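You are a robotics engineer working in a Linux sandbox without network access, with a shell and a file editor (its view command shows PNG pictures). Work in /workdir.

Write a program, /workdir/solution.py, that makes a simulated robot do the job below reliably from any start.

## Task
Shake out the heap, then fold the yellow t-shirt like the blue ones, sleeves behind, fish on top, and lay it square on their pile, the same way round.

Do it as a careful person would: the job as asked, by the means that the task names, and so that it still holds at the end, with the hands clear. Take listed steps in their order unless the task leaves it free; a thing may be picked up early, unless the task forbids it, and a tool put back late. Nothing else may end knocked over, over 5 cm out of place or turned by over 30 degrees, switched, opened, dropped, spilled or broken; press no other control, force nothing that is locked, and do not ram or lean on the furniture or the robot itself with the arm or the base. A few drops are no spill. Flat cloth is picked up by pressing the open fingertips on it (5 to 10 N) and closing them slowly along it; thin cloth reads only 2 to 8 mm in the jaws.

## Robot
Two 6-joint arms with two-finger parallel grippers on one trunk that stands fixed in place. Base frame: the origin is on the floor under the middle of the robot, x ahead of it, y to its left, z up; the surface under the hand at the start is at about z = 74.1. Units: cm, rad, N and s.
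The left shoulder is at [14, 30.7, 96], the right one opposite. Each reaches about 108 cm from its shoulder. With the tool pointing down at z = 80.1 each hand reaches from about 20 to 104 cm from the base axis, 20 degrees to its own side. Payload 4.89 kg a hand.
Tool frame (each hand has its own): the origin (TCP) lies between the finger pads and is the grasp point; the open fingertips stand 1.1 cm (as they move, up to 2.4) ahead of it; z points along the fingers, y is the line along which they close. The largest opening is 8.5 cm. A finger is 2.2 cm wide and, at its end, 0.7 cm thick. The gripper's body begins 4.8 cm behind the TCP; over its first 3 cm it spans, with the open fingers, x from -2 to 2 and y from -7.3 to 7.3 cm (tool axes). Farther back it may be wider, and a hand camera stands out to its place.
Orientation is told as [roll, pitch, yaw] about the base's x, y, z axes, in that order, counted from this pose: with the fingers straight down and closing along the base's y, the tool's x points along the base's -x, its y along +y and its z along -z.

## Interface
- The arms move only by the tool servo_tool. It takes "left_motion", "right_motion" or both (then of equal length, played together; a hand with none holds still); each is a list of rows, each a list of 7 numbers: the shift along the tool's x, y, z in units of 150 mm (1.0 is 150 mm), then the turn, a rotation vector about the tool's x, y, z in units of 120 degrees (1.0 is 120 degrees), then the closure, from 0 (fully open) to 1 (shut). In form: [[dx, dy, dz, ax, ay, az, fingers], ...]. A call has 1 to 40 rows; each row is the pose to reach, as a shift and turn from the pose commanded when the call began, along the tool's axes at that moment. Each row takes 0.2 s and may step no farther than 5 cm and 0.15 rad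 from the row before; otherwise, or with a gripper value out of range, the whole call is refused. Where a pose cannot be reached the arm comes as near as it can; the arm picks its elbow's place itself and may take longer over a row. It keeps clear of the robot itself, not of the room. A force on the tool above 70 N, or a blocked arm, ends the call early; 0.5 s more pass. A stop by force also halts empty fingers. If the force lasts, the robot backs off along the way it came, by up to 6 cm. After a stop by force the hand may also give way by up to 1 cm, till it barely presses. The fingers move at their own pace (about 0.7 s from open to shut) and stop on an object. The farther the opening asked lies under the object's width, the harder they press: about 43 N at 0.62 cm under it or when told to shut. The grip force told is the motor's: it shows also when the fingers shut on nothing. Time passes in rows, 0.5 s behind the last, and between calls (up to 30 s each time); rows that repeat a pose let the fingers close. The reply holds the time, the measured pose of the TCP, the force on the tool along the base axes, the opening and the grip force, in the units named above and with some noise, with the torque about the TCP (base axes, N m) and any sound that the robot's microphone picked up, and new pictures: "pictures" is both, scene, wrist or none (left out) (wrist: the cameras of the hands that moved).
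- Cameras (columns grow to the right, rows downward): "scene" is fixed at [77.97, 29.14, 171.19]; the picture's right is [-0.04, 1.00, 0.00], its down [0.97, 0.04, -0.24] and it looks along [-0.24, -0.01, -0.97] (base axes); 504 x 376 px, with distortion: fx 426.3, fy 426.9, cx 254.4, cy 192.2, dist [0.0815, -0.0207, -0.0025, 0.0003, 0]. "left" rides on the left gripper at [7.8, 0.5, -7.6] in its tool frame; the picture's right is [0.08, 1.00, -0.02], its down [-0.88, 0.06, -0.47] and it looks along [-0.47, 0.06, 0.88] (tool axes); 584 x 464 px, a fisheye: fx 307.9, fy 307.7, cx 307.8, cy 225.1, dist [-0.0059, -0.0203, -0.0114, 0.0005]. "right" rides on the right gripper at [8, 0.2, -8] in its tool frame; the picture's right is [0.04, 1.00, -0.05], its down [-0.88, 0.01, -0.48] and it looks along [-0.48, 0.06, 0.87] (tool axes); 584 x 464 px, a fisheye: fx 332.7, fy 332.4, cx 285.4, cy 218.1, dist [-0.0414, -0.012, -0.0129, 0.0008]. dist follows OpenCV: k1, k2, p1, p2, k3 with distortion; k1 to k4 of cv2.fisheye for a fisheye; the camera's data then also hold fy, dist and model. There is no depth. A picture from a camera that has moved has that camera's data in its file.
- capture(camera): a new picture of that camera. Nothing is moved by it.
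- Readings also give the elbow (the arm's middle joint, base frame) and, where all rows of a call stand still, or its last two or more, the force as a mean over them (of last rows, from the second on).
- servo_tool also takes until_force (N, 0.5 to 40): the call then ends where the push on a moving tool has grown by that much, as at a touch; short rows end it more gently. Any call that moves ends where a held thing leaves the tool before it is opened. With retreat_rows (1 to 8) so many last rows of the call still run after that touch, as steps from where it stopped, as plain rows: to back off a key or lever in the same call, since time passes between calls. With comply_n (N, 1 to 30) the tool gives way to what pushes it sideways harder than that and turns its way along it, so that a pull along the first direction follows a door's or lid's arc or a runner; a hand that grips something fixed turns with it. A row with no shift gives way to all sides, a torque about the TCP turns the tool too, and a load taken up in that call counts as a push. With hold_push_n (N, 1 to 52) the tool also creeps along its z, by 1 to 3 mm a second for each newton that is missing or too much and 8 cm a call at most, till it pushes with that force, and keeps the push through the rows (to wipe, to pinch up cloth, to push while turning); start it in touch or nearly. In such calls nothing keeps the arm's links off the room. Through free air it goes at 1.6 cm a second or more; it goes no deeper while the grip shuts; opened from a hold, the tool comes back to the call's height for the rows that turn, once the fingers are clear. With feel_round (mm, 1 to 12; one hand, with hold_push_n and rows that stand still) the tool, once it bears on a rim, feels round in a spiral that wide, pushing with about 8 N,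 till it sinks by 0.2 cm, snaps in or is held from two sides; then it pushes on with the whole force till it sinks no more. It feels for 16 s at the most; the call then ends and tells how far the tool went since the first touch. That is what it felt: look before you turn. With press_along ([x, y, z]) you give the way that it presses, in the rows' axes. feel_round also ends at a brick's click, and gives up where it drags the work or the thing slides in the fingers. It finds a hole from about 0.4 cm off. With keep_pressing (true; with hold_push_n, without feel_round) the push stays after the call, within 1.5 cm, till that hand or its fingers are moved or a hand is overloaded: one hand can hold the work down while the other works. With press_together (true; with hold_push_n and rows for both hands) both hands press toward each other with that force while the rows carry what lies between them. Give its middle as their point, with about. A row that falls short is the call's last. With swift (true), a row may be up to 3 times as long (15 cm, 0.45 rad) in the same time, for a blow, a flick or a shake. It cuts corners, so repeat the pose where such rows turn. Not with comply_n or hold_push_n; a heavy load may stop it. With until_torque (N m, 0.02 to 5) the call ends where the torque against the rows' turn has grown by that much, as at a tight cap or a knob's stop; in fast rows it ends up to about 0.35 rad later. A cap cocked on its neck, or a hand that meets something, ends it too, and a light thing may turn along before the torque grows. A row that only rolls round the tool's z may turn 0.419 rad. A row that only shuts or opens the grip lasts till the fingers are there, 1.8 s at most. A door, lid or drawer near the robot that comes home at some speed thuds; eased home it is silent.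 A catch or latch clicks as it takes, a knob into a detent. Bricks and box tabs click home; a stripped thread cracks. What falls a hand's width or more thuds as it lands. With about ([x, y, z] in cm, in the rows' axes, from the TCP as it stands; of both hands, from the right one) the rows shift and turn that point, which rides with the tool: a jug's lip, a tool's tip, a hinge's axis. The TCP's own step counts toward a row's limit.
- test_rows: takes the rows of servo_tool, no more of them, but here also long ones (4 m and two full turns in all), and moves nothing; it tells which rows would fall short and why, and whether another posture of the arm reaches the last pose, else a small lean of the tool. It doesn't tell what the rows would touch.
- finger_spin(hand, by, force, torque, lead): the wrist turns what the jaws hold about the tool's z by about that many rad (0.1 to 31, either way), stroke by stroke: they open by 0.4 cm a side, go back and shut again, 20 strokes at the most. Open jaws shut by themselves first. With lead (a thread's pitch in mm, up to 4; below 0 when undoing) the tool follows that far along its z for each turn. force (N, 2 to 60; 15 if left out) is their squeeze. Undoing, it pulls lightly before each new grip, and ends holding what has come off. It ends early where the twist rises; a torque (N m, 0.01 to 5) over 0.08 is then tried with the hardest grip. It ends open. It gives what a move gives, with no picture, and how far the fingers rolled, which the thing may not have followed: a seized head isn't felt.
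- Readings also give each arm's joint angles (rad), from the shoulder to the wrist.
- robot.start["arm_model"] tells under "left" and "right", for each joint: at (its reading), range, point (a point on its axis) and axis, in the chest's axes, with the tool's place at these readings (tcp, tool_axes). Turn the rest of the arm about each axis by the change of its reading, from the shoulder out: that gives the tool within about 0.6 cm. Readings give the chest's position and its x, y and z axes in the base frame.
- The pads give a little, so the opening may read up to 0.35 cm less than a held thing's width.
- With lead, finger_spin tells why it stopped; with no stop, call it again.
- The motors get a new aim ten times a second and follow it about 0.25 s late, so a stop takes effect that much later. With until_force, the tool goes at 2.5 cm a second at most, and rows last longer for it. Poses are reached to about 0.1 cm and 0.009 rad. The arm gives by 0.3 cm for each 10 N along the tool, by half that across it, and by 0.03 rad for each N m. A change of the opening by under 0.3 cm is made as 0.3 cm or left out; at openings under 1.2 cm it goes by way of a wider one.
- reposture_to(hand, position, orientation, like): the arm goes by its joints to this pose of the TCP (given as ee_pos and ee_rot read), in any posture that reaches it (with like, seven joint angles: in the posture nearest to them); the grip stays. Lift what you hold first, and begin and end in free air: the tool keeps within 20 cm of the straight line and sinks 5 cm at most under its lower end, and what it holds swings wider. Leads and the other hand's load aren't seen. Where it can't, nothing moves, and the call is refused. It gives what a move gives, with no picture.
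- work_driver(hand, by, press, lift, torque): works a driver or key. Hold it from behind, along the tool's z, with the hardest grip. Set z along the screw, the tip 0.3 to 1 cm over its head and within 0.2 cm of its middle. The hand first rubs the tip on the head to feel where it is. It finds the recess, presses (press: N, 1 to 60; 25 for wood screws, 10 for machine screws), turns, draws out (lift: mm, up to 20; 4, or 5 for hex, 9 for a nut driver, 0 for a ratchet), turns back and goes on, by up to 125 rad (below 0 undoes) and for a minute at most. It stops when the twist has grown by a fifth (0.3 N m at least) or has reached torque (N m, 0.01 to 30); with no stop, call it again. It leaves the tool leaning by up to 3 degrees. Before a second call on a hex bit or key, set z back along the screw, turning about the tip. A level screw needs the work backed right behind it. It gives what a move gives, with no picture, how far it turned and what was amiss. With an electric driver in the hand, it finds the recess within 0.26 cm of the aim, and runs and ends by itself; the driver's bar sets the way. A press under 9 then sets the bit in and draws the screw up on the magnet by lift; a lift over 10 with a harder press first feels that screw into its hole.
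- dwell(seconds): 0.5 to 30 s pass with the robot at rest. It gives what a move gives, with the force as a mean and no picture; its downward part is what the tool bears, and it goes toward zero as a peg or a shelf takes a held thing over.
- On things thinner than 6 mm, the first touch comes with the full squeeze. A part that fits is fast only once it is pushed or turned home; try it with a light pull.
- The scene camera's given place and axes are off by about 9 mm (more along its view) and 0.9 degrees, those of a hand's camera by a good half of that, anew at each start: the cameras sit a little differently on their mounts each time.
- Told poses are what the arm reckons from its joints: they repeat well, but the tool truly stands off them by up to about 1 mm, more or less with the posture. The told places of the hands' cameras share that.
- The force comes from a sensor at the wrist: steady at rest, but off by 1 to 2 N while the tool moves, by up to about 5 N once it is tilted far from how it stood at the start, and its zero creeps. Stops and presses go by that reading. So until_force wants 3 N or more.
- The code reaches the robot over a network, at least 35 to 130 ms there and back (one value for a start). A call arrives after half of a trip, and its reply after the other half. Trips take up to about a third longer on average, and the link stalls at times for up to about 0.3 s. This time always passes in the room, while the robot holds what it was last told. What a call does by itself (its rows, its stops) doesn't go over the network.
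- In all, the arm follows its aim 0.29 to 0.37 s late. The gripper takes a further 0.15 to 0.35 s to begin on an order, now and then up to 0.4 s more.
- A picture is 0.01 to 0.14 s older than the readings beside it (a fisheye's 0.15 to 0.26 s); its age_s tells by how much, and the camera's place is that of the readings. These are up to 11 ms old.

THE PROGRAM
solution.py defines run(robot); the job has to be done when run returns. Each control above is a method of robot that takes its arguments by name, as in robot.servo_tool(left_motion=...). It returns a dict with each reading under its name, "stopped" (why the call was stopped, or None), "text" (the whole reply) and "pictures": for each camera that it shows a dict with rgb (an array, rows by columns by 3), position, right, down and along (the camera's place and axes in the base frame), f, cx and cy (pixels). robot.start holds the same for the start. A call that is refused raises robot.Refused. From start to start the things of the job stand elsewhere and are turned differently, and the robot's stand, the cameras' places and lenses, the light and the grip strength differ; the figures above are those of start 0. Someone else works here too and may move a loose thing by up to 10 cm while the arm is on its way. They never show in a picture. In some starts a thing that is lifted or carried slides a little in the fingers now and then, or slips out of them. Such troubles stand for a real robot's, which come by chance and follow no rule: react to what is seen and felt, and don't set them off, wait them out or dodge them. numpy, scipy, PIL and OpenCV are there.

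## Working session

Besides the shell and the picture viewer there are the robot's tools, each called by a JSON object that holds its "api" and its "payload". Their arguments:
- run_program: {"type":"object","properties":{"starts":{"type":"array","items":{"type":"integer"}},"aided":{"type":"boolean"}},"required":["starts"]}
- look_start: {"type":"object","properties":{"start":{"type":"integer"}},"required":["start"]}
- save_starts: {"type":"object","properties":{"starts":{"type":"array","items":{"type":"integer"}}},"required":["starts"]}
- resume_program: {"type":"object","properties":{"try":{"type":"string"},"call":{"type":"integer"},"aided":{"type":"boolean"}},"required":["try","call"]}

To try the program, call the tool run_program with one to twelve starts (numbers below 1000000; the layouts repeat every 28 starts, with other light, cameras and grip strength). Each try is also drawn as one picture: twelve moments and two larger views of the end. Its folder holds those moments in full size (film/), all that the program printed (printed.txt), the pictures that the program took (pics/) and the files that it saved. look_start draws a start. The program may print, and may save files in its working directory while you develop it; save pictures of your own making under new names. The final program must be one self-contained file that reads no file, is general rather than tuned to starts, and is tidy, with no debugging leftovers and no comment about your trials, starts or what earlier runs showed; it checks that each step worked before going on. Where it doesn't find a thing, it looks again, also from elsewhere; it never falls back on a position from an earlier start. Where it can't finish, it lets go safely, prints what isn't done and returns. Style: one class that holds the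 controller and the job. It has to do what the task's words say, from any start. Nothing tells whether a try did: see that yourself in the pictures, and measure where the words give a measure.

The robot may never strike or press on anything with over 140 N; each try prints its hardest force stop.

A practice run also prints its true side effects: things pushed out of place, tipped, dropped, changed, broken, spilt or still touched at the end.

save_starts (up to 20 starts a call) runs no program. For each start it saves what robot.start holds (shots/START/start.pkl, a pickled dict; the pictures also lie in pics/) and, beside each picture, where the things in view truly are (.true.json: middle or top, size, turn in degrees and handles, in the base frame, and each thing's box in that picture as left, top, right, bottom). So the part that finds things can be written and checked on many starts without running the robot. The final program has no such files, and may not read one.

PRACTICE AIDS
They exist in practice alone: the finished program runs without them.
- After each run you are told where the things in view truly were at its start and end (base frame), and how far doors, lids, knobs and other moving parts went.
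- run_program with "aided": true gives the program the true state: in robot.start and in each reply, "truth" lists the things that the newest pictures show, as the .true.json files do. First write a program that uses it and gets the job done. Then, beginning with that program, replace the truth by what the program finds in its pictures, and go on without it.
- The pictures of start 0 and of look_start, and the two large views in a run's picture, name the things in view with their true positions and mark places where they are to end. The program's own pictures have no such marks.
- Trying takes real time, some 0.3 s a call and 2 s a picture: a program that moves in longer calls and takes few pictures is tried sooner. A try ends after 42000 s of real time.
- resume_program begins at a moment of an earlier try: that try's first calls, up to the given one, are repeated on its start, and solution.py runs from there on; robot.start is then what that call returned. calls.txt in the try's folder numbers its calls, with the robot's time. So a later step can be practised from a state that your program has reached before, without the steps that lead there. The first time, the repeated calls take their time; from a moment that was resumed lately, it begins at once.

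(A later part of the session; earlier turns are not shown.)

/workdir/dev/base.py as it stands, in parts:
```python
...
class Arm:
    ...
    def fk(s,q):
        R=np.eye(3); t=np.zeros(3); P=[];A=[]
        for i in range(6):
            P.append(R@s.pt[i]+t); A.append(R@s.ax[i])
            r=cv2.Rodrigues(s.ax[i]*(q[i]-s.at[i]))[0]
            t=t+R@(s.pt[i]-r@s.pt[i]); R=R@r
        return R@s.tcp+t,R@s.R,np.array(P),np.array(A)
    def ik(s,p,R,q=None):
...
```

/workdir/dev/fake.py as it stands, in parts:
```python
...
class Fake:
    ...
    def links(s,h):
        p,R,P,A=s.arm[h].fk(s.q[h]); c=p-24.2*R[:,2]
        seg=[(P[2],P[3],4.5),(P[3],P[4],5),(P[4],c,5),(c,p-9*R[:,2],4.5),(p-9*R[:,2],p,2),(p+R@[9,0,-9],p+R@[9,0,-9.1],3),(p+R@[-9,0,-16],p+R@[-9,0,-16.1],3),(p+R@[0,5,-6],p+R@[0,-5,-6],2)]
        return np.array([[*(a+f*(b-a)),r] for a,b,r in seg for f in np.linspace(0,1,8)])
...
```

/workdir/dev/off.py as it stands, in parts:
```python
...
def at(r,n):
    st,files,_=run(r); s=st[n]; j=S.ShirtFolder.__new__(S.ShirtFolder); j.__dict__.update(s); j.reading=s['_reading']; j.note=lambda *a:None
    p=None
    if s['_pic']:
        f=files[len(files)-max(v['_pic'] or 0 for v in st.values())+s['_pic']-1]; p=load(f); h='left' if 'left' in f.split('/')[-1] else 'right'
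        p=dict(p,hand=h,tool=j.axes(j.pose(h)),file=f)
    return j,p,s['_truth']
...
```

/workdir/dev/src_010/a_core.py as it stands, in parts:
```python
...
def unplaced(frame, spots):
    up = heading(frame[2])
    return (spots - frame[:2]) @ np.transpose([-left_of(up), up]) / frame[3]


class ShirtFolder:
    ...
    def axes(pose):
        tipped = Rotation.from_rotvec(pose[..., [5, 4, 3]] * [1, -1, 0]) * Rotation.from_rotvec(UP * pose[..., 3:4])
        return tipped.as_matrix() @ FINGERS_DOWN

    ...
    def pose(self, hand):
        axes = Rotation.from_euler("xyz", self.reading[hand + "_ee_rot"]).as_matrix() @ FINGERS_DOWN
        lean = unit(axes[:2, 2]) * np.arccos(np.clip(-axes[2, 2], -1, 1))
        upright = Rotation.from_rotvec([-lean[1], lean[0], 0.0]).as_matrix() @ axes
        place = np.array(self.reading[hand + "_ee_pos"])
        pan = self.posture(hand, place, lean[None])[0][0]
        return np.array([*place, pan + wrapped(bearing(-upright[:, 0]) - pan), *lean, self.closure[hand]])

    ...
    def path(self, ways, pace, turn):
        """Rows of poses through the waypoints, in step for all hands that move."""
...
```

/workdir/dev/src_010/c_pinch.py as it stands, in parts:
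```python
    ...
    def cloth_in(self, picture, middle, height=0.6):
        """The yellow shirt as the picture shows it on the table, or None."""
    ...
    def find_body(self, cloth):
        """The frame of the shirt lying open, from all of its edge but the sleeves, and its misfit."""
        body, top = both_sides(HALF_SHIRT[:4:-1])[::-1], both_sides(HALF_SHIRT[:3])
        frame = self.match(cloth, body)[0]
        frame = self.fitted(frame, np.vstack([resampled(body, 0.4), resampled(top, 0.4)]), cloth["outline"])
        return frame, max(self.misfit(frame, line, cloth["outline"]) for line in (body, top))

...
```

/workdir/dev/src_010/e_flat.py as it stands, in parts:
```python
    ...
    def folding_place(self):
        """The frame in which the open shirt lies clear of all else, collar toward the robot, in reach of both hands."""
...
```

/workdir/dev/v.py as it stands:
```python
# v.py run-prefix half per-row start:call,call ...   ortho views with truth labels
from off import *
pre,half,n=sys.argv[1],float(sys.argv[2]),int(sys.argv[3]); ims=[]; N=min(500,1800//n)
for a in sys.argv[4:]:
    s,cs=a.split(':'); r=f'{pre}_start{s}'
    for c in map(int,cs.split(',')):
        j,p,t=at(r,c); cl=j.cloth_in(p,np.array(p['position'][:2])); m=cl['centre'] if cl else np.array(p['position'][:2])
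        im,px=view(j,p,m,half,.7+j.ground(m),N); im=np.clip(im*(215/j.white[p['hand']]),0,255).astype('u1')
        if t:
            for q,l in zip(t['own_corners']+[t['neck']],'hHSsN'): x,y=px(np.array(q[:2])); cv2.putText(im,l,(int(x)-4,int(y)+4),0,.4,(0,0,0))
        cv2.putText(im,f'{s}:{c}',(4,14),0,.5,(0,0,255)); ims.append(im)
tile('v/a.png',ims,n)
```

View /workdir/v/a.png

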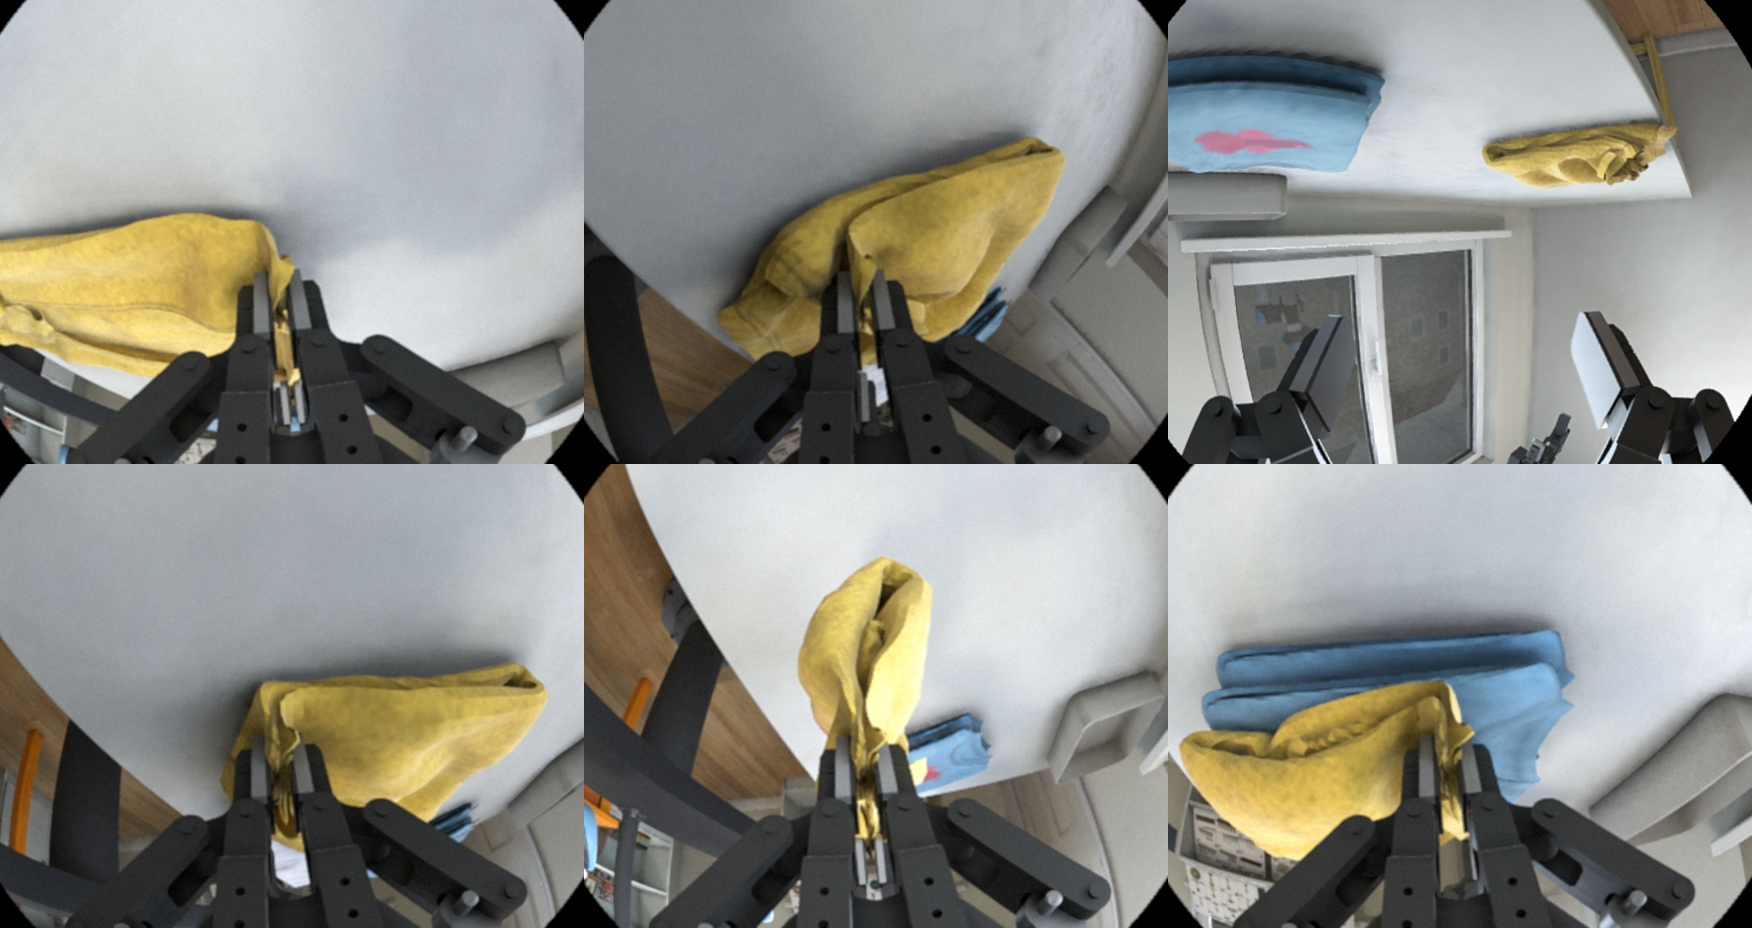

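View /workdir/v/b.png

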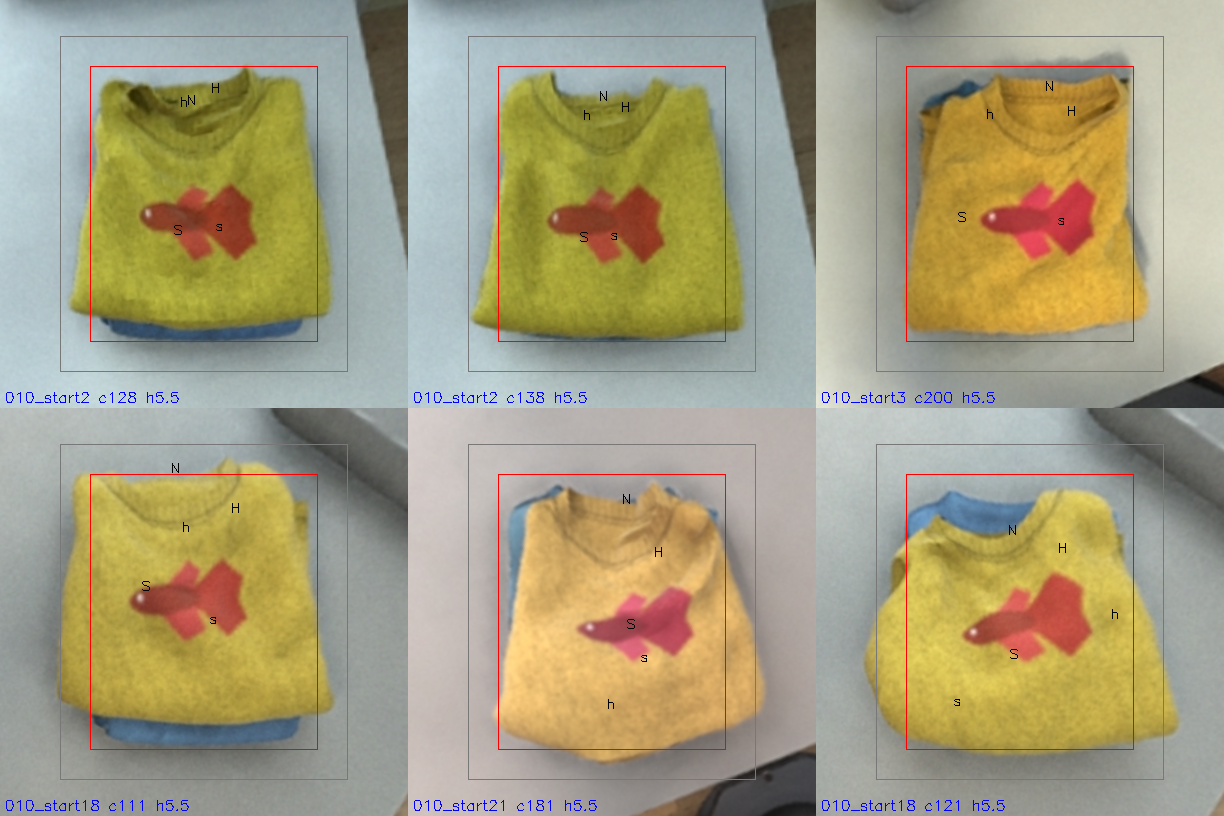

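```bash
cd /workdir && for s in 2 6 9 15 18 26 13 3; do echo == $s; grep -h EDGES runs/010_start$s/log.txt | head -4; done; python3 dev/v.py 010 26 4 9:154,160,166,172,178,192 18:87,101; python3 - <<'E'
import sys; sys.path.insert(0,'dev')
from off import *
np.set_printoptions(precision=1,suppress=True,linewidth=200)
for s,cs in((9,(154,160,166,172,178,192)),(18,(63,69,75,81,87,101)),(26,(101,107,113,119,125,136)),(6,(155,161,167,173,179,193))):
    r=f'010_start{s}'; j,p,t=at(r,cs[0]); f=j.find_body(j.cloth_in(p,np.array(p['position'][:2])))[0]; print(s,f.round(2).tolist(),j.folding_place().round(2).tolist(),j.pile['length'],j.pile['width'],j._blue['size'])
    for c in cs:
        j,p,t=at(r,c); q=np.array(t['own_corners']+[t['neck']]); print(c,*np.c_[S.unplaced(f,q[:,:2]),q[:,2]-j.table],round(t['top_z']-j.table,1))
E
```

```text
== 2
EDGES [[8.4, 8.6, 8.8, 9.2, 16.6, 22.0, 19.7, 14.1], [15.6, 15.4, 15.5, 15.5, 15.7, 18.6, 20.7, 18.0]]
EDGES [[8.4, 8.8, 9.1, 9.5, 9.5, 9.3, 9.1, 8.9], [15.5, 15.3, 15.4, 15.5, 15.7, 18.7, 20.5, 17.9]]
EDGES [[8.3, 8.7, 9.2, 9.4, 9.5, 9.3, 9.1, 8.8], [9.0, 9.4, 10.0, 10.9, 12.7, 21.1, 19.1, 16.1]]
EDGES [[8.3, 8.7, 9.1, 9.4, 9.5, 9.3, 9.1, 8.8], [9.0, 9.5, 9.8, 10.7, 10.7, 10.6, 10.3, 9.8]]
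== 6
EDGES [[8.8, 9.2, 9.4, 10.5, 17.0, 22.6, 19.1, 14.0], [15.0, 15.2, 15.3, 15.7, 16.1, 21.6, 24.3, 19.5]]
EDGES [[8.7, 9.2, 9.5, 9.8, 9.9, 9.7, 8.7, 8.3], [15.1, 15.3, 15.4, 15.7, 16.2, 21.6, 24.4, 19.4]]
EDGES [[8.9, 9.3, 9.5, 9.8, 9.9, 9.6, 8.6, 8.2], [8.6, 8.7, 9.9, 11.4, 17.3, 23.2, 20.1, 14.8]]
EDGES [[8.9, 9.3, 9.5, 9.8, 9.9, 9.6, 8.7, 8.1], [8.5, 8.7, 9.4, 10.4, 10.4, 10.0, 9.8, 9.1]]
== 9
EDGES [[8.8, 9.0, 9.3, 9.7, 11.3, 22.4, 21.3, 16.5], [15.9, 15.5, 15.5, 15.8, 15.9, 21.3, 24.2, 19.3]]
EDGES [[8.7, 9.1, 9.4, 9.8, 10.1, 10.2, 9.8, 8.8], [15.9, 15.5, 15.5, 15.8, 15.8, 21.2, 24.2, 19.3]]
EDGES [[8.7, 9.1, 9.5, 10.0, 10.1, 10.1, 9.7, 8.6], [8.0, 7.9, 8.2, 10.2, 17.3, 22.3, 19.7, 14.5]]
EDGES [[8.7, 9.1, 9.5, 10.0, 10.2, 10.1, 10.0, 9.7], [8.1, 8.1, 8.6, 9.3, 9.5, 9.6, 9.2, 8.6]]
== 15
EDGES [[8.7, 8.9, 9.3, 9.9, 16.3, 22.1, 18.9, 14.2], [15.3, 15.5, 15.6, 15.8, 16.3, 22.2, 24.7, 19.4]]
EDGES [[8.7, 8.9, 9.6, 9.6, 9.6, 9.6, 9.1, 9.0], [15.3, 15.5, 15.6, 15.8, 16.3, 22.1, 24.7, 19.2]]
EDGES [[8.7, 9.1, 9.5, 9.6, 9.7, 9.5, 9.0, 8.9], [8.6, 8.7, 9.1, 11.7, 18.3, 23.2, 21.0, 15.9]]
== 18
EDGES [[8.4, 8.6, 9.1, 9.9, 16.0, 22.5, 21.1, 16.5], [15.8, 16.0, 15.9, 15.8, 15.8, 21.8, 24.3, 18.7]]
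EDGES [[8.4, 8.7, 9.4, 9.9, 10.2, 10.1, 9.4, 9.4], [15.8, 15.9, 15.9, 15.8, 15.9, 21.7, 24.3, 19.1]]
EDGES [[8.3, 8.7, 9.4, 9.8, 9.9, 9.9, 9.2, 8.7], [9.4, 9.5, 10.3, 11.9, 18.6, 22.5, 18.8, 13.4]]
EDGES [[8.4, 8.7, 9.4, 9.9, 10.0, 10.0, 9.4, 8.9], [9.4, 9.5, 9.9, 10.3, 10.1, 9.8, 9.3, 8.5]]
== 26
EDGES [[8.6, 8.7, 9.0, 9.1, 10.0, 20.5, 19.2, 14.8], [15.6, 15.6, 15.5, 15.4, 15.7, 21.7, 25.2, 20.9]]
EDGES [[8.6, 8.6, 9.1, 9.2, 9.1, 8.6, 8.1, 7.9], [15.6, 15.6, 15.5, 15.5, 15.7, 21.7, 25.2, 20.8]]
EDGES [[8.6, 8.7, 9.1, 9.3, 9.2, 8.6, 8.1, 7.7], [9.4, 9.5, 9.8, 10.3, 17.3, 23.3, 21.1, 17.0]]
EDGES [[8.6, 8.8, 9.1, 9.3, 9.3, 9.7, 10.1, 10.0], [9.2, 9.4, 9.8, 10.4, 10.3, 10.0, 9.5, 9.0]]
== 13
EDGES [[8.5, 9.2, 9.6, 11.0, 13.2, 21.0, 21.3, 18.1], [16.8, 16.1, 15.6, 15.4, 15.4, 20.8, 23.7, 18.4]]
EDGES [[8.6, 9.2, 9.7, 9.9, 9.4, 9.3, 8.7, 7.9], [16.8, 16.1, 15.6, 15.4, 15.4, 20.8, 23.7, 18.3]]
EDGES [[8.6, 9.1, 9.8, 9.8, 9.3, 9.2, 8.6, 7.7], [8.7, 8.7, 8.6, 10.1, 17.1, 21.6, 18.3, 12.6]]
EDGES [[8.6, 9.2, 9.8, 9.9, 9.4, 9.2, 8.6, 7.5], [8.8, 8.8, 8.6, 8.8, 9.3, 9.8, 9.6, 9.2]]
== 3
EDGES [[8.3, 9.9, 11.3, 13.2, 14.7, 22.0, 22.3, 17.1], [16.5, 16.3, 16.3, 16.0, 15.6, 21.2, 23.5, 18.5]]
EDGES [[8.1, 9.3, 10.3, 10.1, 9.8, 9.6, 9.1, 8.8], [16.5, 16.3, 16.2, 16.0, 15.6, 21.0, 23.4, 18.5]]
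EDGES [[8.7, 9.8, 10.5, 10.3, 9.9, 9.6, 9.0, 8.6], [8.4, 8.7, 9.2, 10.7, 17.4, 22.0, 19.7, 12.5]]
EDGES [[8.7, 9.7, 10.5, 10.4, 9.9, 9.6, 9.0, 8.6], [8.3, 8.9, 9.4, 9.9, 10.0, 9.8, 9.3, 7.9]]
9 [91.07, 17.51, 2.61, 0.99] [89.86, 17.89, 2.59, 0.99] 21.932759118208935 18.36430136179368 [18.9, 22.9, 2.1]
154 [15.3 -0.7  1.3] [-14.8   0.5   1. ] [-24.9  33.1   0.4] [23.8 33.2  0.9] [-0.3 41.8  0.2] 2.1
160 [15.3 -0.7  1.3] [-3.3  0.6  1.8] [-23.   29.7   0.5] [23.8 33.2  0.9] [-0.3 41.9  0.2] 3.0
166 [15.3 -0.7  1.3] [-2.9  0.7  1.6] [ 3.3 29.4  1.6] [23.8 33.2  0.9] [-0.2 41.9  0.2] 3.0
172 [ 1.1 -0.2  2.4] [-3.   0.8  1.7] [ 3.4 29.1  1.6] [22.2 28.2  0.9] [ 0.3 41.6  0.3] 3.1
178 [-0.8  0.5  1.7] [-3.   0.8  1.7] [ 1.7 29.   1.5] [-3.2 28.3  1.9] [ 0.2 41.7  0.2] 3.5
192 [-0.9 39.6  1.3] [-3.4 40.8  1.7] [ 1.1 31.3  1.3] [-3.9 31.9  1.5] [ 1.1 44.1  0.3] 4.5
18 [93.22, 27.91, 2.67, 1.01] [92.58, 27.47, 2.64, 1.02] 22.569901602756346 18.77100170919843 [18.9, 22.9, 2.1]
63 [15.1 -0.2  1.3] [-14.9   1.7   1.8] [-23.9  34.1   0.7] [23.1 31.4  1.3] [-0.1 41.3  0.3] 2.6
69 [15.5 -0.2  1.2] [-2.3  1.3  1.5] [-22.3  29.6   1.1] [23.  31.4  1.3] [-0.3 41.4  0.3] 2.8
75 [15.5 -0.2  1.2] [-2.2  1.4  1.2] [ 3.4 29.7  1.7] [23.  31.4  1.3] [-0.3 41.5  0.3] 2.9
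81 [2.3 0.1 1.8] [-2.2  1.4  1.2] [ 3.3 28.6  1.7] [21.5 26.4  1. ] [ 0.8 40.8  0.3] 3.2
87 [2.2 0.2 1.7] [-2.2  1.4  1.2] [ 3.1 28.5  1.5] [-2.6 26.5  1.8] [ 0.8 40.9  0.4] 4.0
101 [ 0.9 37.8  0.8] [-3.6 37.6  1.7] [ 3.4 29.5  1.1] [-2.2 27.2  1.3] [ 0.2 41.7  0.4] 4.5
26 [84.88, 36.58, 2.78, 0.97] [84.54, 37.98, 2.79, 0.99] 21.925788790273387 18.199574509934553 [18.9, 22.9, 2.1]
101 [15.7  0.4  1.2] [-15.8  -0.6   0.2] [-23.6  34.1   1.3] [24.3 32.4  1.8] [ 1.  42.6  0.1] 1.9
107 [15.8  0.5  1.2] [-3.  -0.2  2.4] [-21.1  29.4   1.3] [24.3 32.4  1.8] [ 0.9 42.6  0.1] 2.7
113 [15.8  0.5  1.2] [-2.6  0.1  2.4] [ 2.3 29.7  1.3] [24.3 32.4  1.8] [ 0.9 42.6  0.1] 3.5
119 [2.5 0.6 1.6] [-2.7 -0.1  2.2] [ 2.3 29.4  1.3] [22.6 28.4  1.7] [ 1.3 42.4  0.2] 3.6
125 [2.4 0.7 1.7] [-2.7  0.   2.2] [-0.8 29.4  1.1] [-5.3 28.5  2.4] [ 1.1 42.4  0.1] 4.0
136 [ 2.7 37.5  1.3] [-4.  36.5  0.5] [-0.8 29.5  1. ] [-5.6 28.7  1.8] [ 1.1 42.4  0.1] 4.5
6 [87.32, 24.85, 2.51, 0.99] [89.14, 25.31, 2.54, 1.01] 22.361785044898006 18.48121470261698 [18.9, 22.9, 2.1]
155 [14.6 -0.1  1. ] [-15.2  -0.8   1.1] [-23.8  32.6   0.8] [23.4 31.6  0.3] [ 0.4 41.6  0.2] 2.2
161 [14.9 -0.1  0.8] [-2.1 -0.3  1.4] [-22.   28.2   0.9] [23.4 31.6  0.2] [ 0.1 41.5  0.4] 2.9
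167 [15.  -0.   0.7] [-1.9 -0.2  1.2] [ 3.3 28.2  2.1] [23.4 31.7  0.2] [ 0.3 41.5  0.2] 2.8
173 [3.3 0.9 1.3] [-2.2 -0.2  1.2] [ 3.4 28.   2. ] [22.4 28.5  0.6] [ 0.7 41.3  0.2] 3.7
179 [3.1 1.  1.2] [-2.2 -0.2  1.2] [ 3.3 28.   1.9] [-3.6 28.3  2. ] [ 0.7 41.3  0.2] 3.7
193 [ 3.8 37.8  2.4] [-1.8 38.   1.4] [ 3.8 30.3  1.2] [-3.8 30.5  1.5] [-0.  43.1  0.2] 4.3
```

View /workdir/v/a.png

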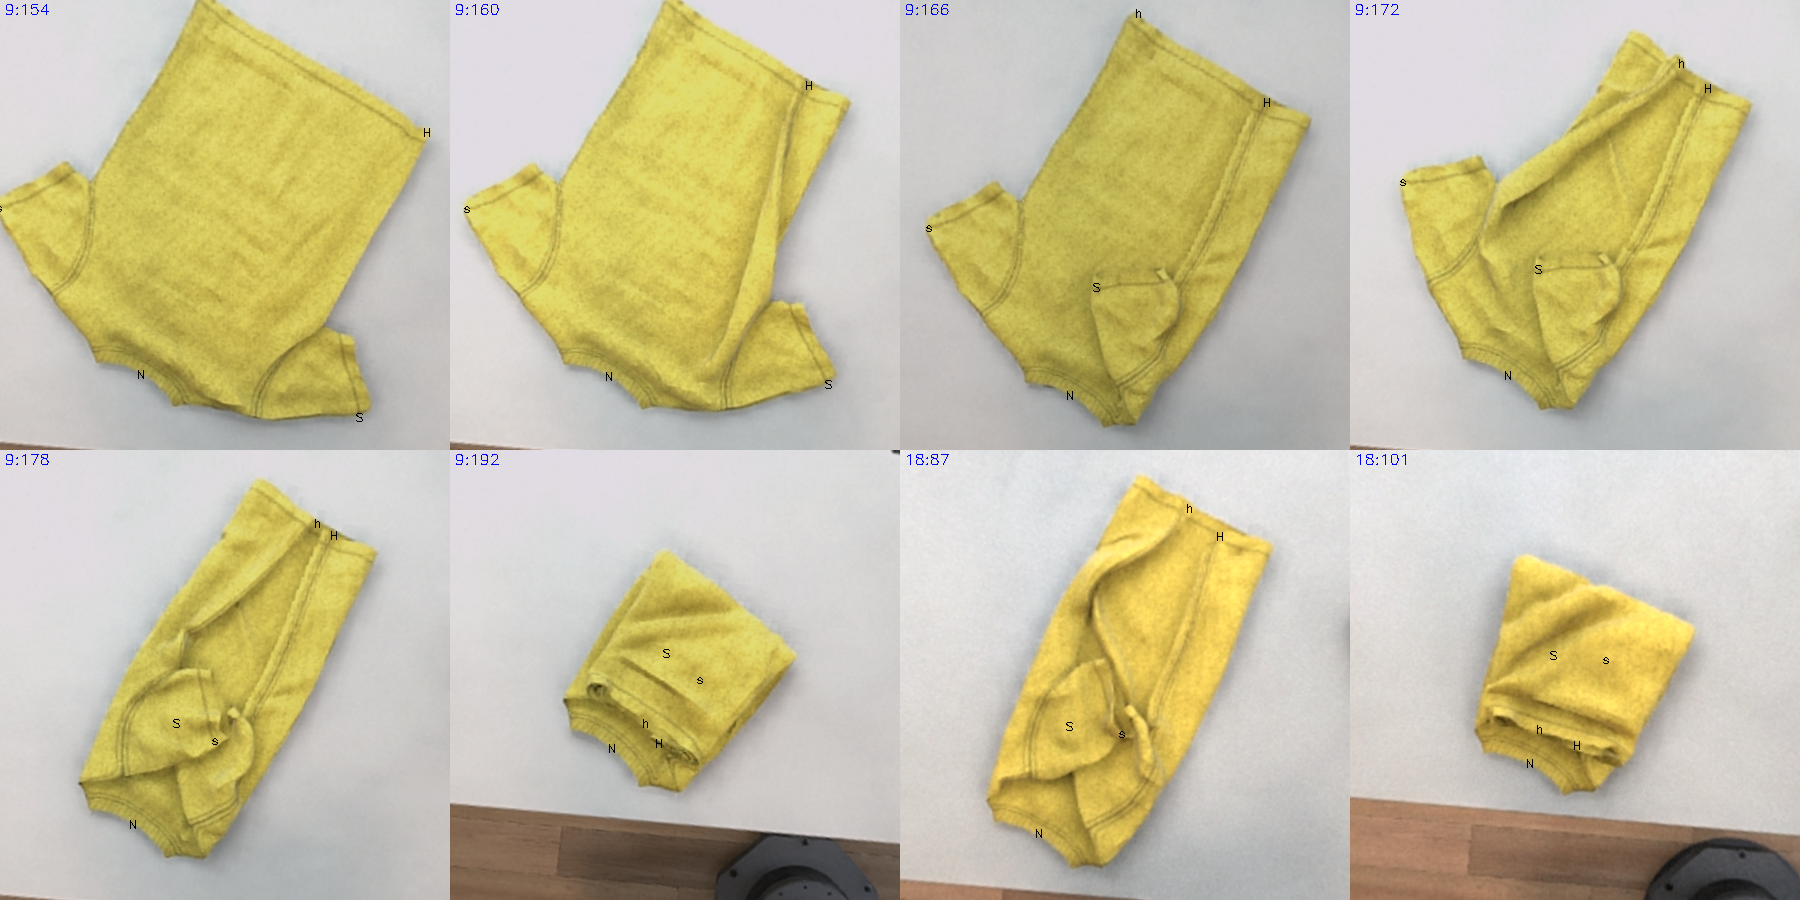

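```bash
cd /workdir && python3 dev/v.py 010 33 6 0:128 6:73,88,94 9:55 13:78,105 15:63,78,93 18:184,199 19:72,87,119 21:63,93,110,125 26:63 13:122 15:154 3:138,146; grep -A8 -E "^\[(88)\]" runs/010_start6/log.txt | cut -c1-150;  grep -A12 -E "^\[(78)\]" runs/010_start13/log.txt | cut -c1-150; grep -A7 -E "^\[(125)\]" runs/010_start18/log.txt | cut -c1-150
```

```text
[88] pic#30 left find_cloth<spread_out ([[53.6, 22.5, 76.0], [53.1, 52.9, 75.8], [83.2, 60.7, 75.8], [81.6, 17.9, 75.4]], [76.8, 36.4, 75.4], 0.7)
LOOK 2 0 body 3.0 top 1.07 flaw 3.1 area 1074 fish False
[89] pinch<take_edge rows=11 t=177.1 real=1618 | l [83.1, 15.4, 85.2] Fz -1.1 gap 4.0 
[90] pinch<take_edge rows=13 t=180.5 real=1658 | l [82.7, 17.5, 78.7] Fz -1.0 gap 0.0 
[91] set_jaws<put_down rows=1 t=182.3 real=1677 | l [82.7, 17.5, 78.8] Fz -1.1 gap 5.12 
[92] put_down<shake_out rows=4 t=183.9 real=1686 | l [82.8, 17.3, 96.7] Fz -1.3 gap 5.15 
[93] find_cloth<spread_out rows=9 t=186.5 real=1687 | l [73.0, 37.5, 118.8] Fz -0.9 gap 8.51 | r [48.0, -50.0, 106.8] Fz 0.4 gap 8.37 
[94] pic#31 left find_cloth<spread_out ([[53.6, 22.5, 76.0], [53.1, 52.9, 75.8], [83.2, 60.6, 75.8], [81.5, 18.3, 75.2]], [76.7, 36.5, 75.5], 0.71)
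LOOK 3 0 body 3.0 top 1.1 flaw 3.7 area 1071 fish False
[78] pic#25 left find_cloth<spread_out ([[70.6, 34.4, 75.3], [89.3, 10.9, 74.6], [68.5, 25.9, 73.7], [89.6, 60.8, 74.1]], [78.7, 49.4, 73.7], 0.54)
LOOK 3 0 body 3.0 top 0.82 flaw 14.9 area 809 fish False
grips {'left': {'root': array([89.4607659, 57.6230015]), 'sweep': array([ 0.70833353, -0.7058779 ]), 'gap': 4.0, 'yaw': -2.354458101164738, 'lean': ar
[79] pinch<lay_by_shoulders rows=22 t=177.5 real=1517 | l [87.8, 59.2, 84.0] Fz -0.1 gap 4.02 | r [70.1, 35.7, 84.4] Fz 0.7 gap 4.06 
[80] pinch<lay_by_shoulders rows=13 t=180.9 real=1564 | l [89.4, 57.7, 77.3] Fz -0.1 gap 0.23 | r [71.9, 34.3, 77.5] Fz -0.3 gap 0.31 
first -8.0 [93.30869668 17.83187132  2.44159265  0.99451238]
[81] lay_by_shoulders<spread_out rows=11 t=184.0 real=1609 | l [89.8, 39.2, 122.5] Fz -0.3 gap 0.23 | r [70.9, 16.1, 122.4] Fz -0.6 gap 0.31 
[82] shake<lay_by_shoulders rows=6 t=187.2 real=1654 | l [89.8, 39.2, 122.6] Fz -0.5 gap 0.23 | r [70.9, 16.2, 122.4] Fz -0.6 gap 0.31 
[83] lay_by_shoulders<spread_out rows=21 t=193.1 real=1736 | l [75.0, 52.2, 76.7] Fz 0.6 gap 0.23 | r [56.2, 29.7, 76.8] Fz 0.8 gap 0.31 
[84] let_go<lay_by_shoulders rows=9 t=195.8 real=1760 | l [72.4, 54.5, 88.7] Fz -0.8 gap 3.04 | r [53.5, 32.0, 88.8] Fz -0.2 gap 3.0 
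[85] find_cloth<spread_out rows=21 t=200.7 real=1763 | l [80.6, 30.6, 117.5] Fz 0.1 gap 8.5 | r [47.8, -49.8, 105.7] Fz -0.2 gap 8.46 
[86] pic#26 left find_cloth<spread_out ([[54.3, 29.3, 74.8], [72.6, 5.8, 74.2], [52.2, 20.5, 73.6], [75.9, 54.5, 74.0]], [63.3, 37.9, 73.7], 0.47)
[87] find_cloth<spread_out rows=5 t=202.5 real=1765 | l [71.4, 28.7, 117.5] Fz 0.0 gap 8.5 | r [48.0, -50.0, 105.6] Fz 0.3 gap 8.46 
[125] pic#32 left find_cloth<spread_out ([[79.2, -8.4, 78.2], [82.0, -1.9, 79.5], [72.3, -2.5, 80.3], [66.7, -0.2, 79.9]], [81.4, 2.5, 78.2], 0.27)
LOOK 0 0 body 3.0 top 1.16 flaw 21.3 area 519 fish True
[126] pinch<take_edge rows=9 t=284.4 real=2175 | l [74.3, -18.5, 84.2] Fz 0.7 gap 3.95 
[127] pinch<take_edge rows=13 t=287.8 real=2213 | l [74.5, -16.5, 77.8] Fz -0.2 gap 0.0 
[128] set_jaws<put_down rows=1 t=289.6 real=2238 | l [74.5, -16.5, 77.8] Fz -0.5 gap 5.09 
[129] put_down<shake_out rows=4 t=291.1 real=2260 | l [74.3, -16.7, 95.8] Fz -0.2 gap 5.09 
[130] find_cloth<spread_out rows=8 t=293.5 real=2263 | l [72.0, 1.0, 115.7] Fz 0.0 gap 8.47 | r [48.0, -50.0, 105.8] Fz 0.4 gap 8.47 
[131] pic#33 left find_cloth<spread_out ([[79.2, -8.3, 78.2], [81.9, -2.1, 79.6], [72.2, -2.5, 80.3], [66.5, -0.2, 79.8]], [81.4, 2.6, 78.2], 0.28)
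```

View /workdir/v/a.png

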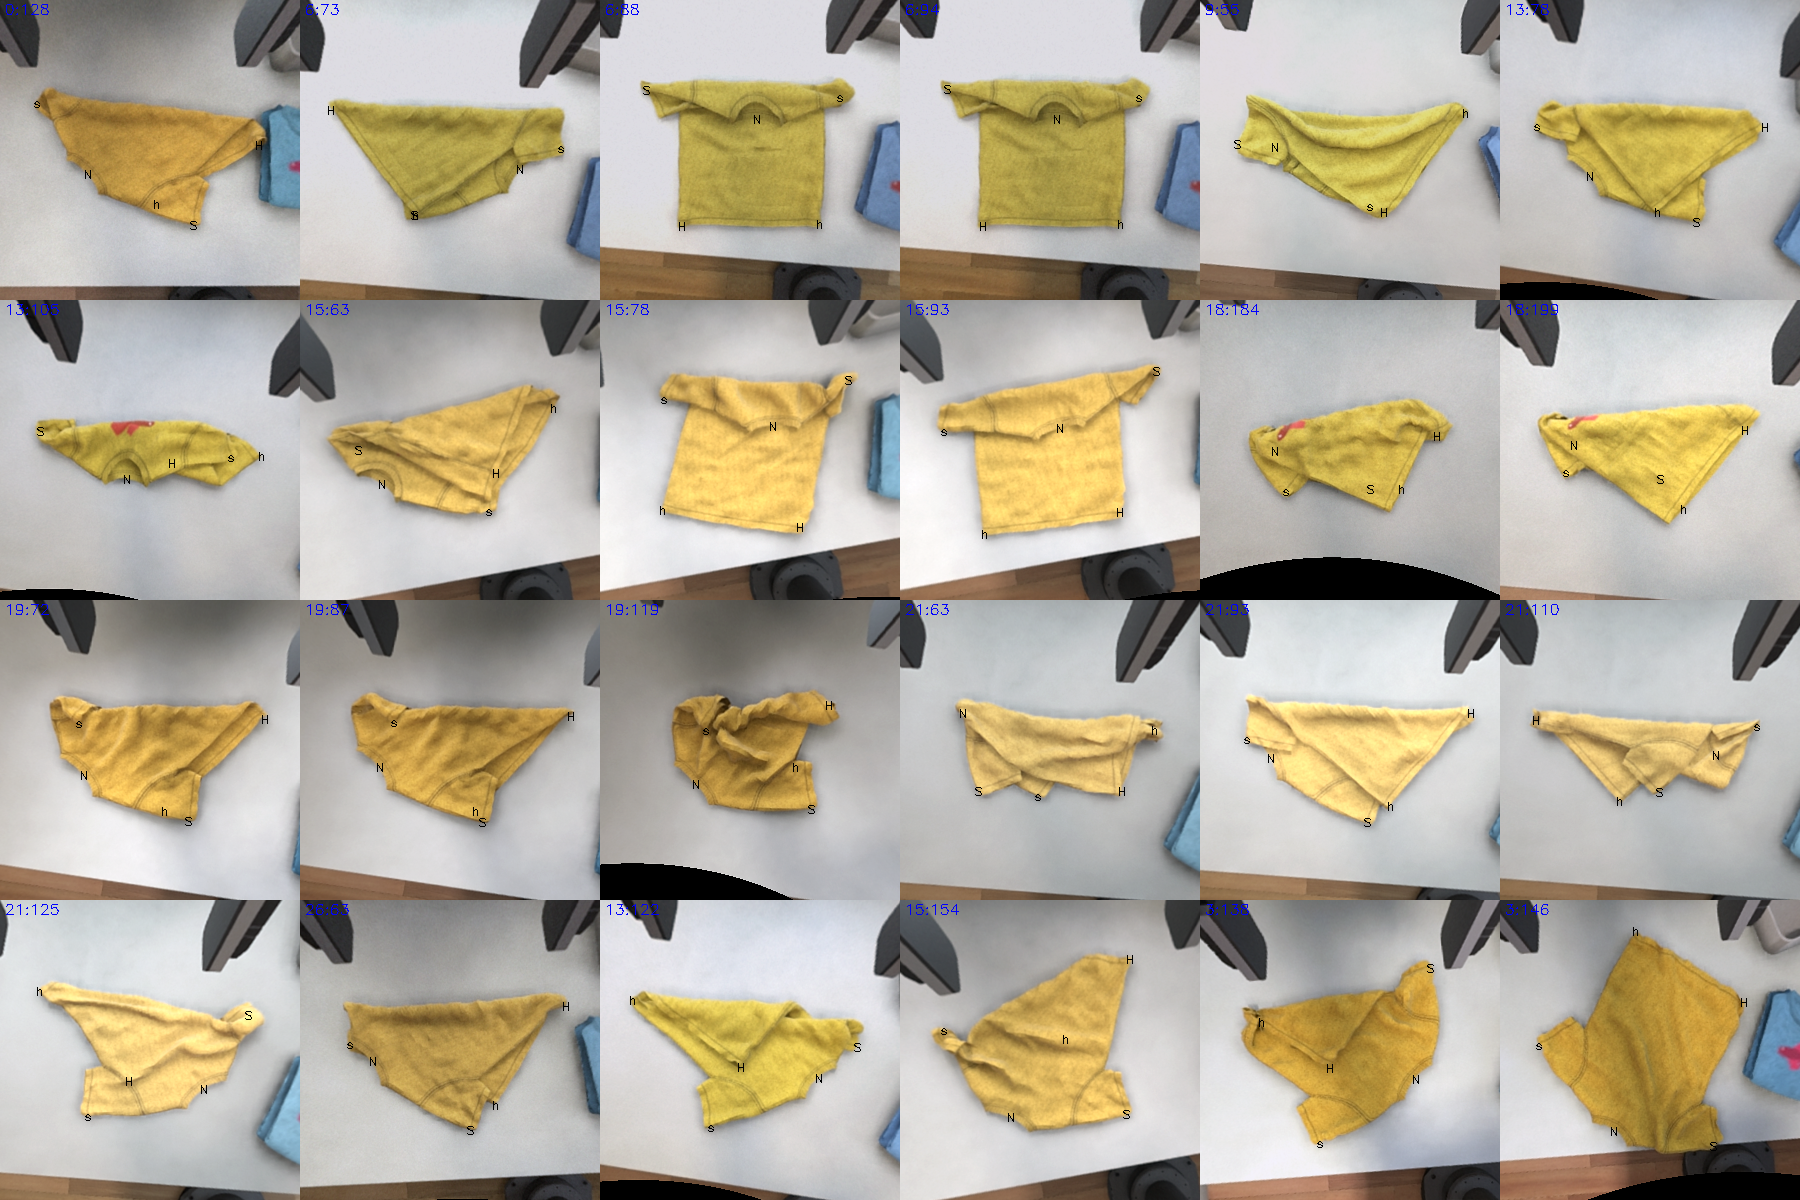

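```bash
cd /workdir && python3 - <<'E'
import sys; sys.path.insert(0,'dev')
from off import *
from fake import Fake
np.set_printoptions(precision=2,suppress=True,linewidth=200)
names='forearm w1 w2 hand fingers cam box knuckles'.split()
for r,n,cs in(('010_start26',26,(127,128,129,138,139)),('010_start3',3,(97,98,99,101,181,182)),('010_start21',21,(159,160,161)),('010_start18',18,(90,91,104,113,114)),('009_start8',8,(39,41,53)),('010_start6',6,(182,183))):
    f=Fake(n)
    for c in cs:
        j,_,_=at(r,c)
        for h in S.HANDS:
            p=j.pose(h); q=f.q[h]
            p0,R0_=f.arm[h].fk(q)[:2]
            ja=np.array(j.reading[h+'_joint angles']); 
            for k in range(3): q,e=f.arm[h].ik(p[:3],j.axes(p),q)
            f.q[h]=q
        a,b=f.links('left'),f.links('right'); d=(np.linalg.norm(a[:,None,:3]-b[None,:,:3],axis=2)-a[:,None,3]-b[None,:,3]).reshape(8,8,8,8).min((1,3))
        o=np.argsort(d.ravel())[:4]
        print(r,c,j.pose('left'),j.pose('right'),round(e,1),[(names[k//8],names[k%8],round(float(d.ravel()[k]),1)) for k in o])
E
ls runs/010_start26/film runs/010_start3/film; sed -n 1,60p dev/base.py
```

```text
010_start26 127 [86.98 43.77 85.41 -1.92 -0.2  -0.3   1.  ] [81.75 29.06 85.57 -2.32  0.38  0.54  1.  ] 0.0 [('box', 'cam', 6.7), ('hand', 'cam', 10.6), ('fingers', 'fingers', 11.6), ('fingers', 'cam', 13.0)]
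010_start26 128 [85.01 44.67 78.9  -1.92 -0.2  -0.3   1.  ] [80.16 30.38 78.81 -2.32  0.38  0.53  1.  ] 0.0 [('box', 'cam', 6.2), ('hand', 'cam', 9.9), ('fingers', 'fingers', 11.1), ('fingers', 'cam', 12.3)]
010_start26 129 [56.32 55.44 81.89 -1.92  0.26 -0.47  0.4 ] [50.68 41.27 81.34 -1.89  0.82  0.34  1.  ] 0.0 [('box', 'cam', 5.7), ('hand', 'cam', 8.5), ('w2', 'cam', 10.2), ('w1', 'cam', 10.2)]
010_start26 138 [50.06 56.66 85.09 -1.87 -0.01 -0.36  1.  ] [45.07 42.69 85.06  1.28  0.19  0.3   1.  ] 0.0 [('box', 'box', 2.8), ('w1', 'box', 6.5), ('w2', 'box', 6.5), ('hand', 'box', 9.8)]
010_start26 139 [53.14 56.03 78.88 -1.87 -0.01 -0.36  1.  ] [48.77 41.58 78.81  1.27  0.2   0.31  1.  ] 0.0 [('box', 'box', 3.3), ('w1', 'box', 7.5), ('w2', 'box', 7.5), ('hand', 'box', 10.2)]
010_start3 97 [86.8  41.06 83.87 -2.06 -0.24 -0.27  1.  ] [79.61 28.21 83.74 -2.07  0.18  0.52  1.  ] 0.0 [('box', 'cam', 4.5), ('hand', 'cam', 7.8), ('fingers', 'cam', 10.2), ('knuckles', 'cam', 10.3)]
010_start3 98 [84.89 42.1  77.34 -2.06 -0.24 -0.27  1.  ] [77.42 29.26 77.44 -2.07  0.19  0.52  1.  ] 0.0 [('box', 'cam', 4.6), ('hand', 'cam', 8.0), ('fingers', 'cam', 10.5), ('knuckles', 'cam', 10.5)]
010_start3 99 [55.04 58.48 77.73 -2.06  0.23 -0.52  0.71] [47.81 44.79 77.49 -1.86  0.65  0.27  0.71] 0.0 [('box', 'cam', 5.1), ('hand', 'cam', 8.2), ('w2', 'cam', 9.8), ('w1', 'cam', 9.8)]
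010_start3 101 [53.16 59.49 78.38 -2.06  0.23 -0.52  0.4 ] [46.18 45.67 78.21 -1.84  0.66  0.27  0.71] 0.0 [('box', 'cam', 5.1), ('hand', 'cam', 8.1), ('w2', 'cam', 9.8), ('w1', 'cam', 9.8)]
010_start3 181 [85.02 42.72 77.38 -2.07 -0.24 -0.26  1.  ] [77.27 29.94 77.3  -2.16  0.24  0.5   1.  ] 0.0 [('box', 'cam', 4.8), ('hand', 'cam', 8.1), ('fingers', 'cam', 10.5), ('knuckles', 'cam', 10.6)]
010_start3 182 [55.32 58.84 77.73 -2.06  0.23 -0.52  0.71] [48.25 45.49 77.63 -1.86  0.7   0.24  0.71] 0.0 [('box', 'cam', 4.8), ('hand', 'cam', 7.8), ('w2', 'cam', 9.5), ('w1', 'cam', 9.5)]
010_start21 159 [87.3  32.42 83.94 -2.3  -0.29 -0.2   1.  ] [76.46 22.67 84.02  0.84  0.17  0.32  1.  ] 0.0 [('box', 'box', 2.7), ('w1', 'box', 7.5), ('w2', 'box', 7.5), ('box', 'hand', 9.6)]
010_start21 160 [85.66 33.76 77.29 -2.31 -0.29 -0.21  1.  ] [75.14 23.89 77.24  0.84  0.17  0.32  1.  ] 0.0 [('box', 'box', 2.5), ('w1', 'box', 7.5), ('w2', 'box', 7.5), ('hand', 'box', 9.4)]
010_start21 161 [61.19 55.81 77.66 -2.25  0.1  -0.56  0.71] [51.4  44.97 77.63  0.84  0.57  0.08  0.71] 0.0 [('box', 'box', 4.1), ('w1', 'box', 6.3), ('w2', 'box', 6.3), ('box', 'hand', 10.5)]
010_start18 90 [94.6  36.13 77.97 -1.33 -0.   -0.37  1.  ] [87.28 22.32 77.83 -2.32  0.42  0.57  1.  ] 0.0 [('box', 'cam', 8.9), ('hand', 'cam', 10.9), ('knuckles', 'cam', 11.1), ('fingers', 'fingers', 11.6)]
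010_start18 91 [62.83 51.45 78.06 -1.32  0.5  -0.53  0.71] [56.1  37.24 77.79 -1.95  0.88  0.32  0.71] 0.0 [('box', 'cam', 7.5), ('knuckles', 'cam', 8.6), ('hand', 'cam', 8.7), ('w1', 'cam', 9.4)]
010_start18 104 [62.25 51.94 78.03 -1.95 -0.04 -0.36  1.  ] [56.46 37.05 77.96  1.2   0.22  0.29  1.  ] 0.0 [('box', 'box', 4.0), ('w1', 'box', 8.5), ('w2', 'box', 8.5), ('hand', 'box', 10.9)]
010_start18 113 [80.45 11.49 88.27 -1.11  0.07 -0.36  1.  ] [87.88 -4.27 88.48  1.73 -0.14  0.33  1.  ] 0.0 [('box', 'box', 6.1), ('box', 'hand', 12.5), ('hand', 'box', 13.0), ('fingers', 'fingers', 13.4)]
010_start18 114 [77.53 10.33 82.13 -1.12  0.07 -0.35  1.  ] [84.77 -5.13 82.1   1.72 -0.15  0.34  1.  ] 0.0 [('box', 'box', 5.8), ('box', 'hand', 12.2), ('hand', 'box', 12.6), ('fingers', 'fingers', 13.1)]
009_start8 39 [85.53 36.43 77.8  -1.8  -0.17 -0.32  1.  ] [81.49 18.3  77.85  1.34  0.02  0.46  1.  ] 0.0 [('box', 'box', 8.5), ('box', 'hand', 14.4), ('fingers', 'fingers', 14.6), ('hand', 'box', 15.2)]
009_start8 41 [51.97 42.97 78.56 -1.79  0.42 -0.45  0.71] [48.7  28.91 78.56  1.34  0.57  0.23  0.71] 0.0 [('box', 'box', 2.0), ('w1', 'box', 7.2), ('w2', 'box', 7.2), ('box', 'hand', 9.0)]
009_start8 53 [64.1  40.68 98.81 -1.8  -0.08 -0.34  1.  ] [60.59 25.86 98.87  1.35  0.08  0.34  1.  ] 0.0 [('box', 'box', 3.3), ('box', 'hand', 10.2), ('hand', 'box', 10.2), ('w1', 'box', 10.5)]
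010_start6 182 [89.58 32.02 78.92 -2.03 -0.23 -0.28  1.  ] [81.59 19.79 78.85  0.92  0.15  0.33  1.  ] 0.0 [('box', 'box', 3.1), ('w1', 'box', 9.9), ('w2', 'box', 9.9), ('hand', 'box', 9.9)]
010_start6 183 [62.63 52.71 79.39 -2.02  0.21 -0.58  0.71] [53.89 41.12 79.34  0.92  0.57  0.    0.71] 0.0 [('box', 'box', 2.3), ('w1', 'box', 5.0), ('w2', 'box', 5.0), ('hand', 'box', 9.1)]
runs/010_start26/film:
00_0s.png
01_26s.png
02_45s.png
03_73s.png
04_102s.png
05_131s.png
06_161s.png
07_208s.png
08_259s.png
09_326s.png
10_386s.png
11_460s.png

runs/010_start3/film:
00_0s.png
01_28s.png
02_46s.png
03_73s.png
04_98s.png
05_134s.png
06_163s.png
07_210s.png
08_267s.png
09_335s.png
10_397s.png
11_485s.png
import time, pickle
import numpy as np, cv2
from scipy.spatial.transform import Rotation as Rot
_f=None
def note(*a):
    global _f
    _f=_f or open('log.txt','w')
    print(*a,file=_f,flush=True)
R0=np.diag([-1.,1,-1])
def rpy(r=0,p=0,y=0): return Rot.from_euler('xyz',[r,p,y]).as_matrix()@R0
def frame(z,y):
    z=np.array(z,float); z/=np.linalg.norm(z); y=np.array(y,float); y-=z*(y@z); y/=np.linalg.norm(y)
    return np.stack([np.cross(y,z),y,z],1)
class B:
    def __init__(s,robot):
        s.r=robot; s.last=robot.start; s.t0=time.time(); s.n=0
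        s.g={h:(0. if s.last[h+'_finger_gap']>8 else 1. if s.last[h+'_finger_force']>5 else 1-s.last[h+'_finger_gap']/8.5) for h in('left','right')}
    def pos(s,h): return np.array(s.last[h+'_ee_pos'],float)
    def rot(s,h): return rpy(*s.last[h+'_ee_rot'])
    def log(s,tag):
        l=s.last
        note(f"[{s.n}] {tag} t={l['time']} real={time.time()-s.t0:.0f} stop={l['stopped']}",*[f"| {h[0]} {l[h+'_ee_pos']} F{l[h+'_ft_force']} gap {l[h+'_finger_gap']}" for h in('left','right')])
    def truth(s,rep=None):
        for t in (rep or s.last).get('truth') or []:
            if 'yellow' in t['name']: return t
    def cap(s,c):
        r=s.r.capture(camera=c); s.n+=1
        t=s.truth(r)
        note(f'[{s.n}] cap',c,t and (t['own_corners'],t['neck'],t['lies_open']))
        return r
    def play(s,paths,tag='',**kw):
        n=len(next(iter(paths.values())))
        for i in range(0,n,40):
            a={}
            for h,P in paths.items():
                p0,r0=s.pos(h),s.rot(h)
                a[h+'_motion']=[[*map(float,r0.T@(p-p0)/15),*map(float,Rot.from_matrix(r0.T@r).as_rotvec()/np.radians(120)),float(g)] for p,r,g in P[i:i+40]]
                s.g[h]=P[i:i+40][-1][2]
            s.last=s.r.servo_tool(**a,**kw); s.n+=1
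            s.log(tag)
            if s.last['stopped']: break
        return s.last
    def go(s,step=4.5,turn=.135,hold=0,tag='go',kw={},**T):
        # T[hand] = (pos, rot, grip) or a list of them
        T={h:(v if isinstance(v,list) else [v]) for h,v in T.items()}
        cur={h:(s.pos(h),s.rot(h),s.g[h]) for h in T}; paths={h:[] for h in T}
        for k in range(len(next(iter(T.values())))):
            nx={}; n=1
            for h in T:
                w=tuple(T[h][k])+(None,None); c=cur[h]
                nx[h]=(c[0] if w[0] is None else np.array(w[0],float), c[1] if w[1] is None else w[1], c[2] if w[2] is None else w[2])
                n=max(n,int(np.ceil(np.linalg.norm(nx[h][0]-c[0])/step)),int(np.ceil(Rot.from_matrix(c[1].T@nx[h][1]).magnitude()/turn)))
            for h in T:
                c=cur[h]; v=Rot.from_matrix(c[1].T@nx[h][1]).as_rotvec()
                for i in range(1,n+1):
                    f=i/n; paths[h].append((c[0]+f*(nx[h][0]-c[0]),c[1]@Rot.from_rotvec(f*v).as_matrix(),c[2]+f*(nx[h][2]-c[2])))
            cur=nx
        for h in T: paths[h]+=[paths[h][-1]]*hold
        return s.play(paths,tag,**kw)
    def grip(s,h,g,n=1,hold=0,**kw):
```

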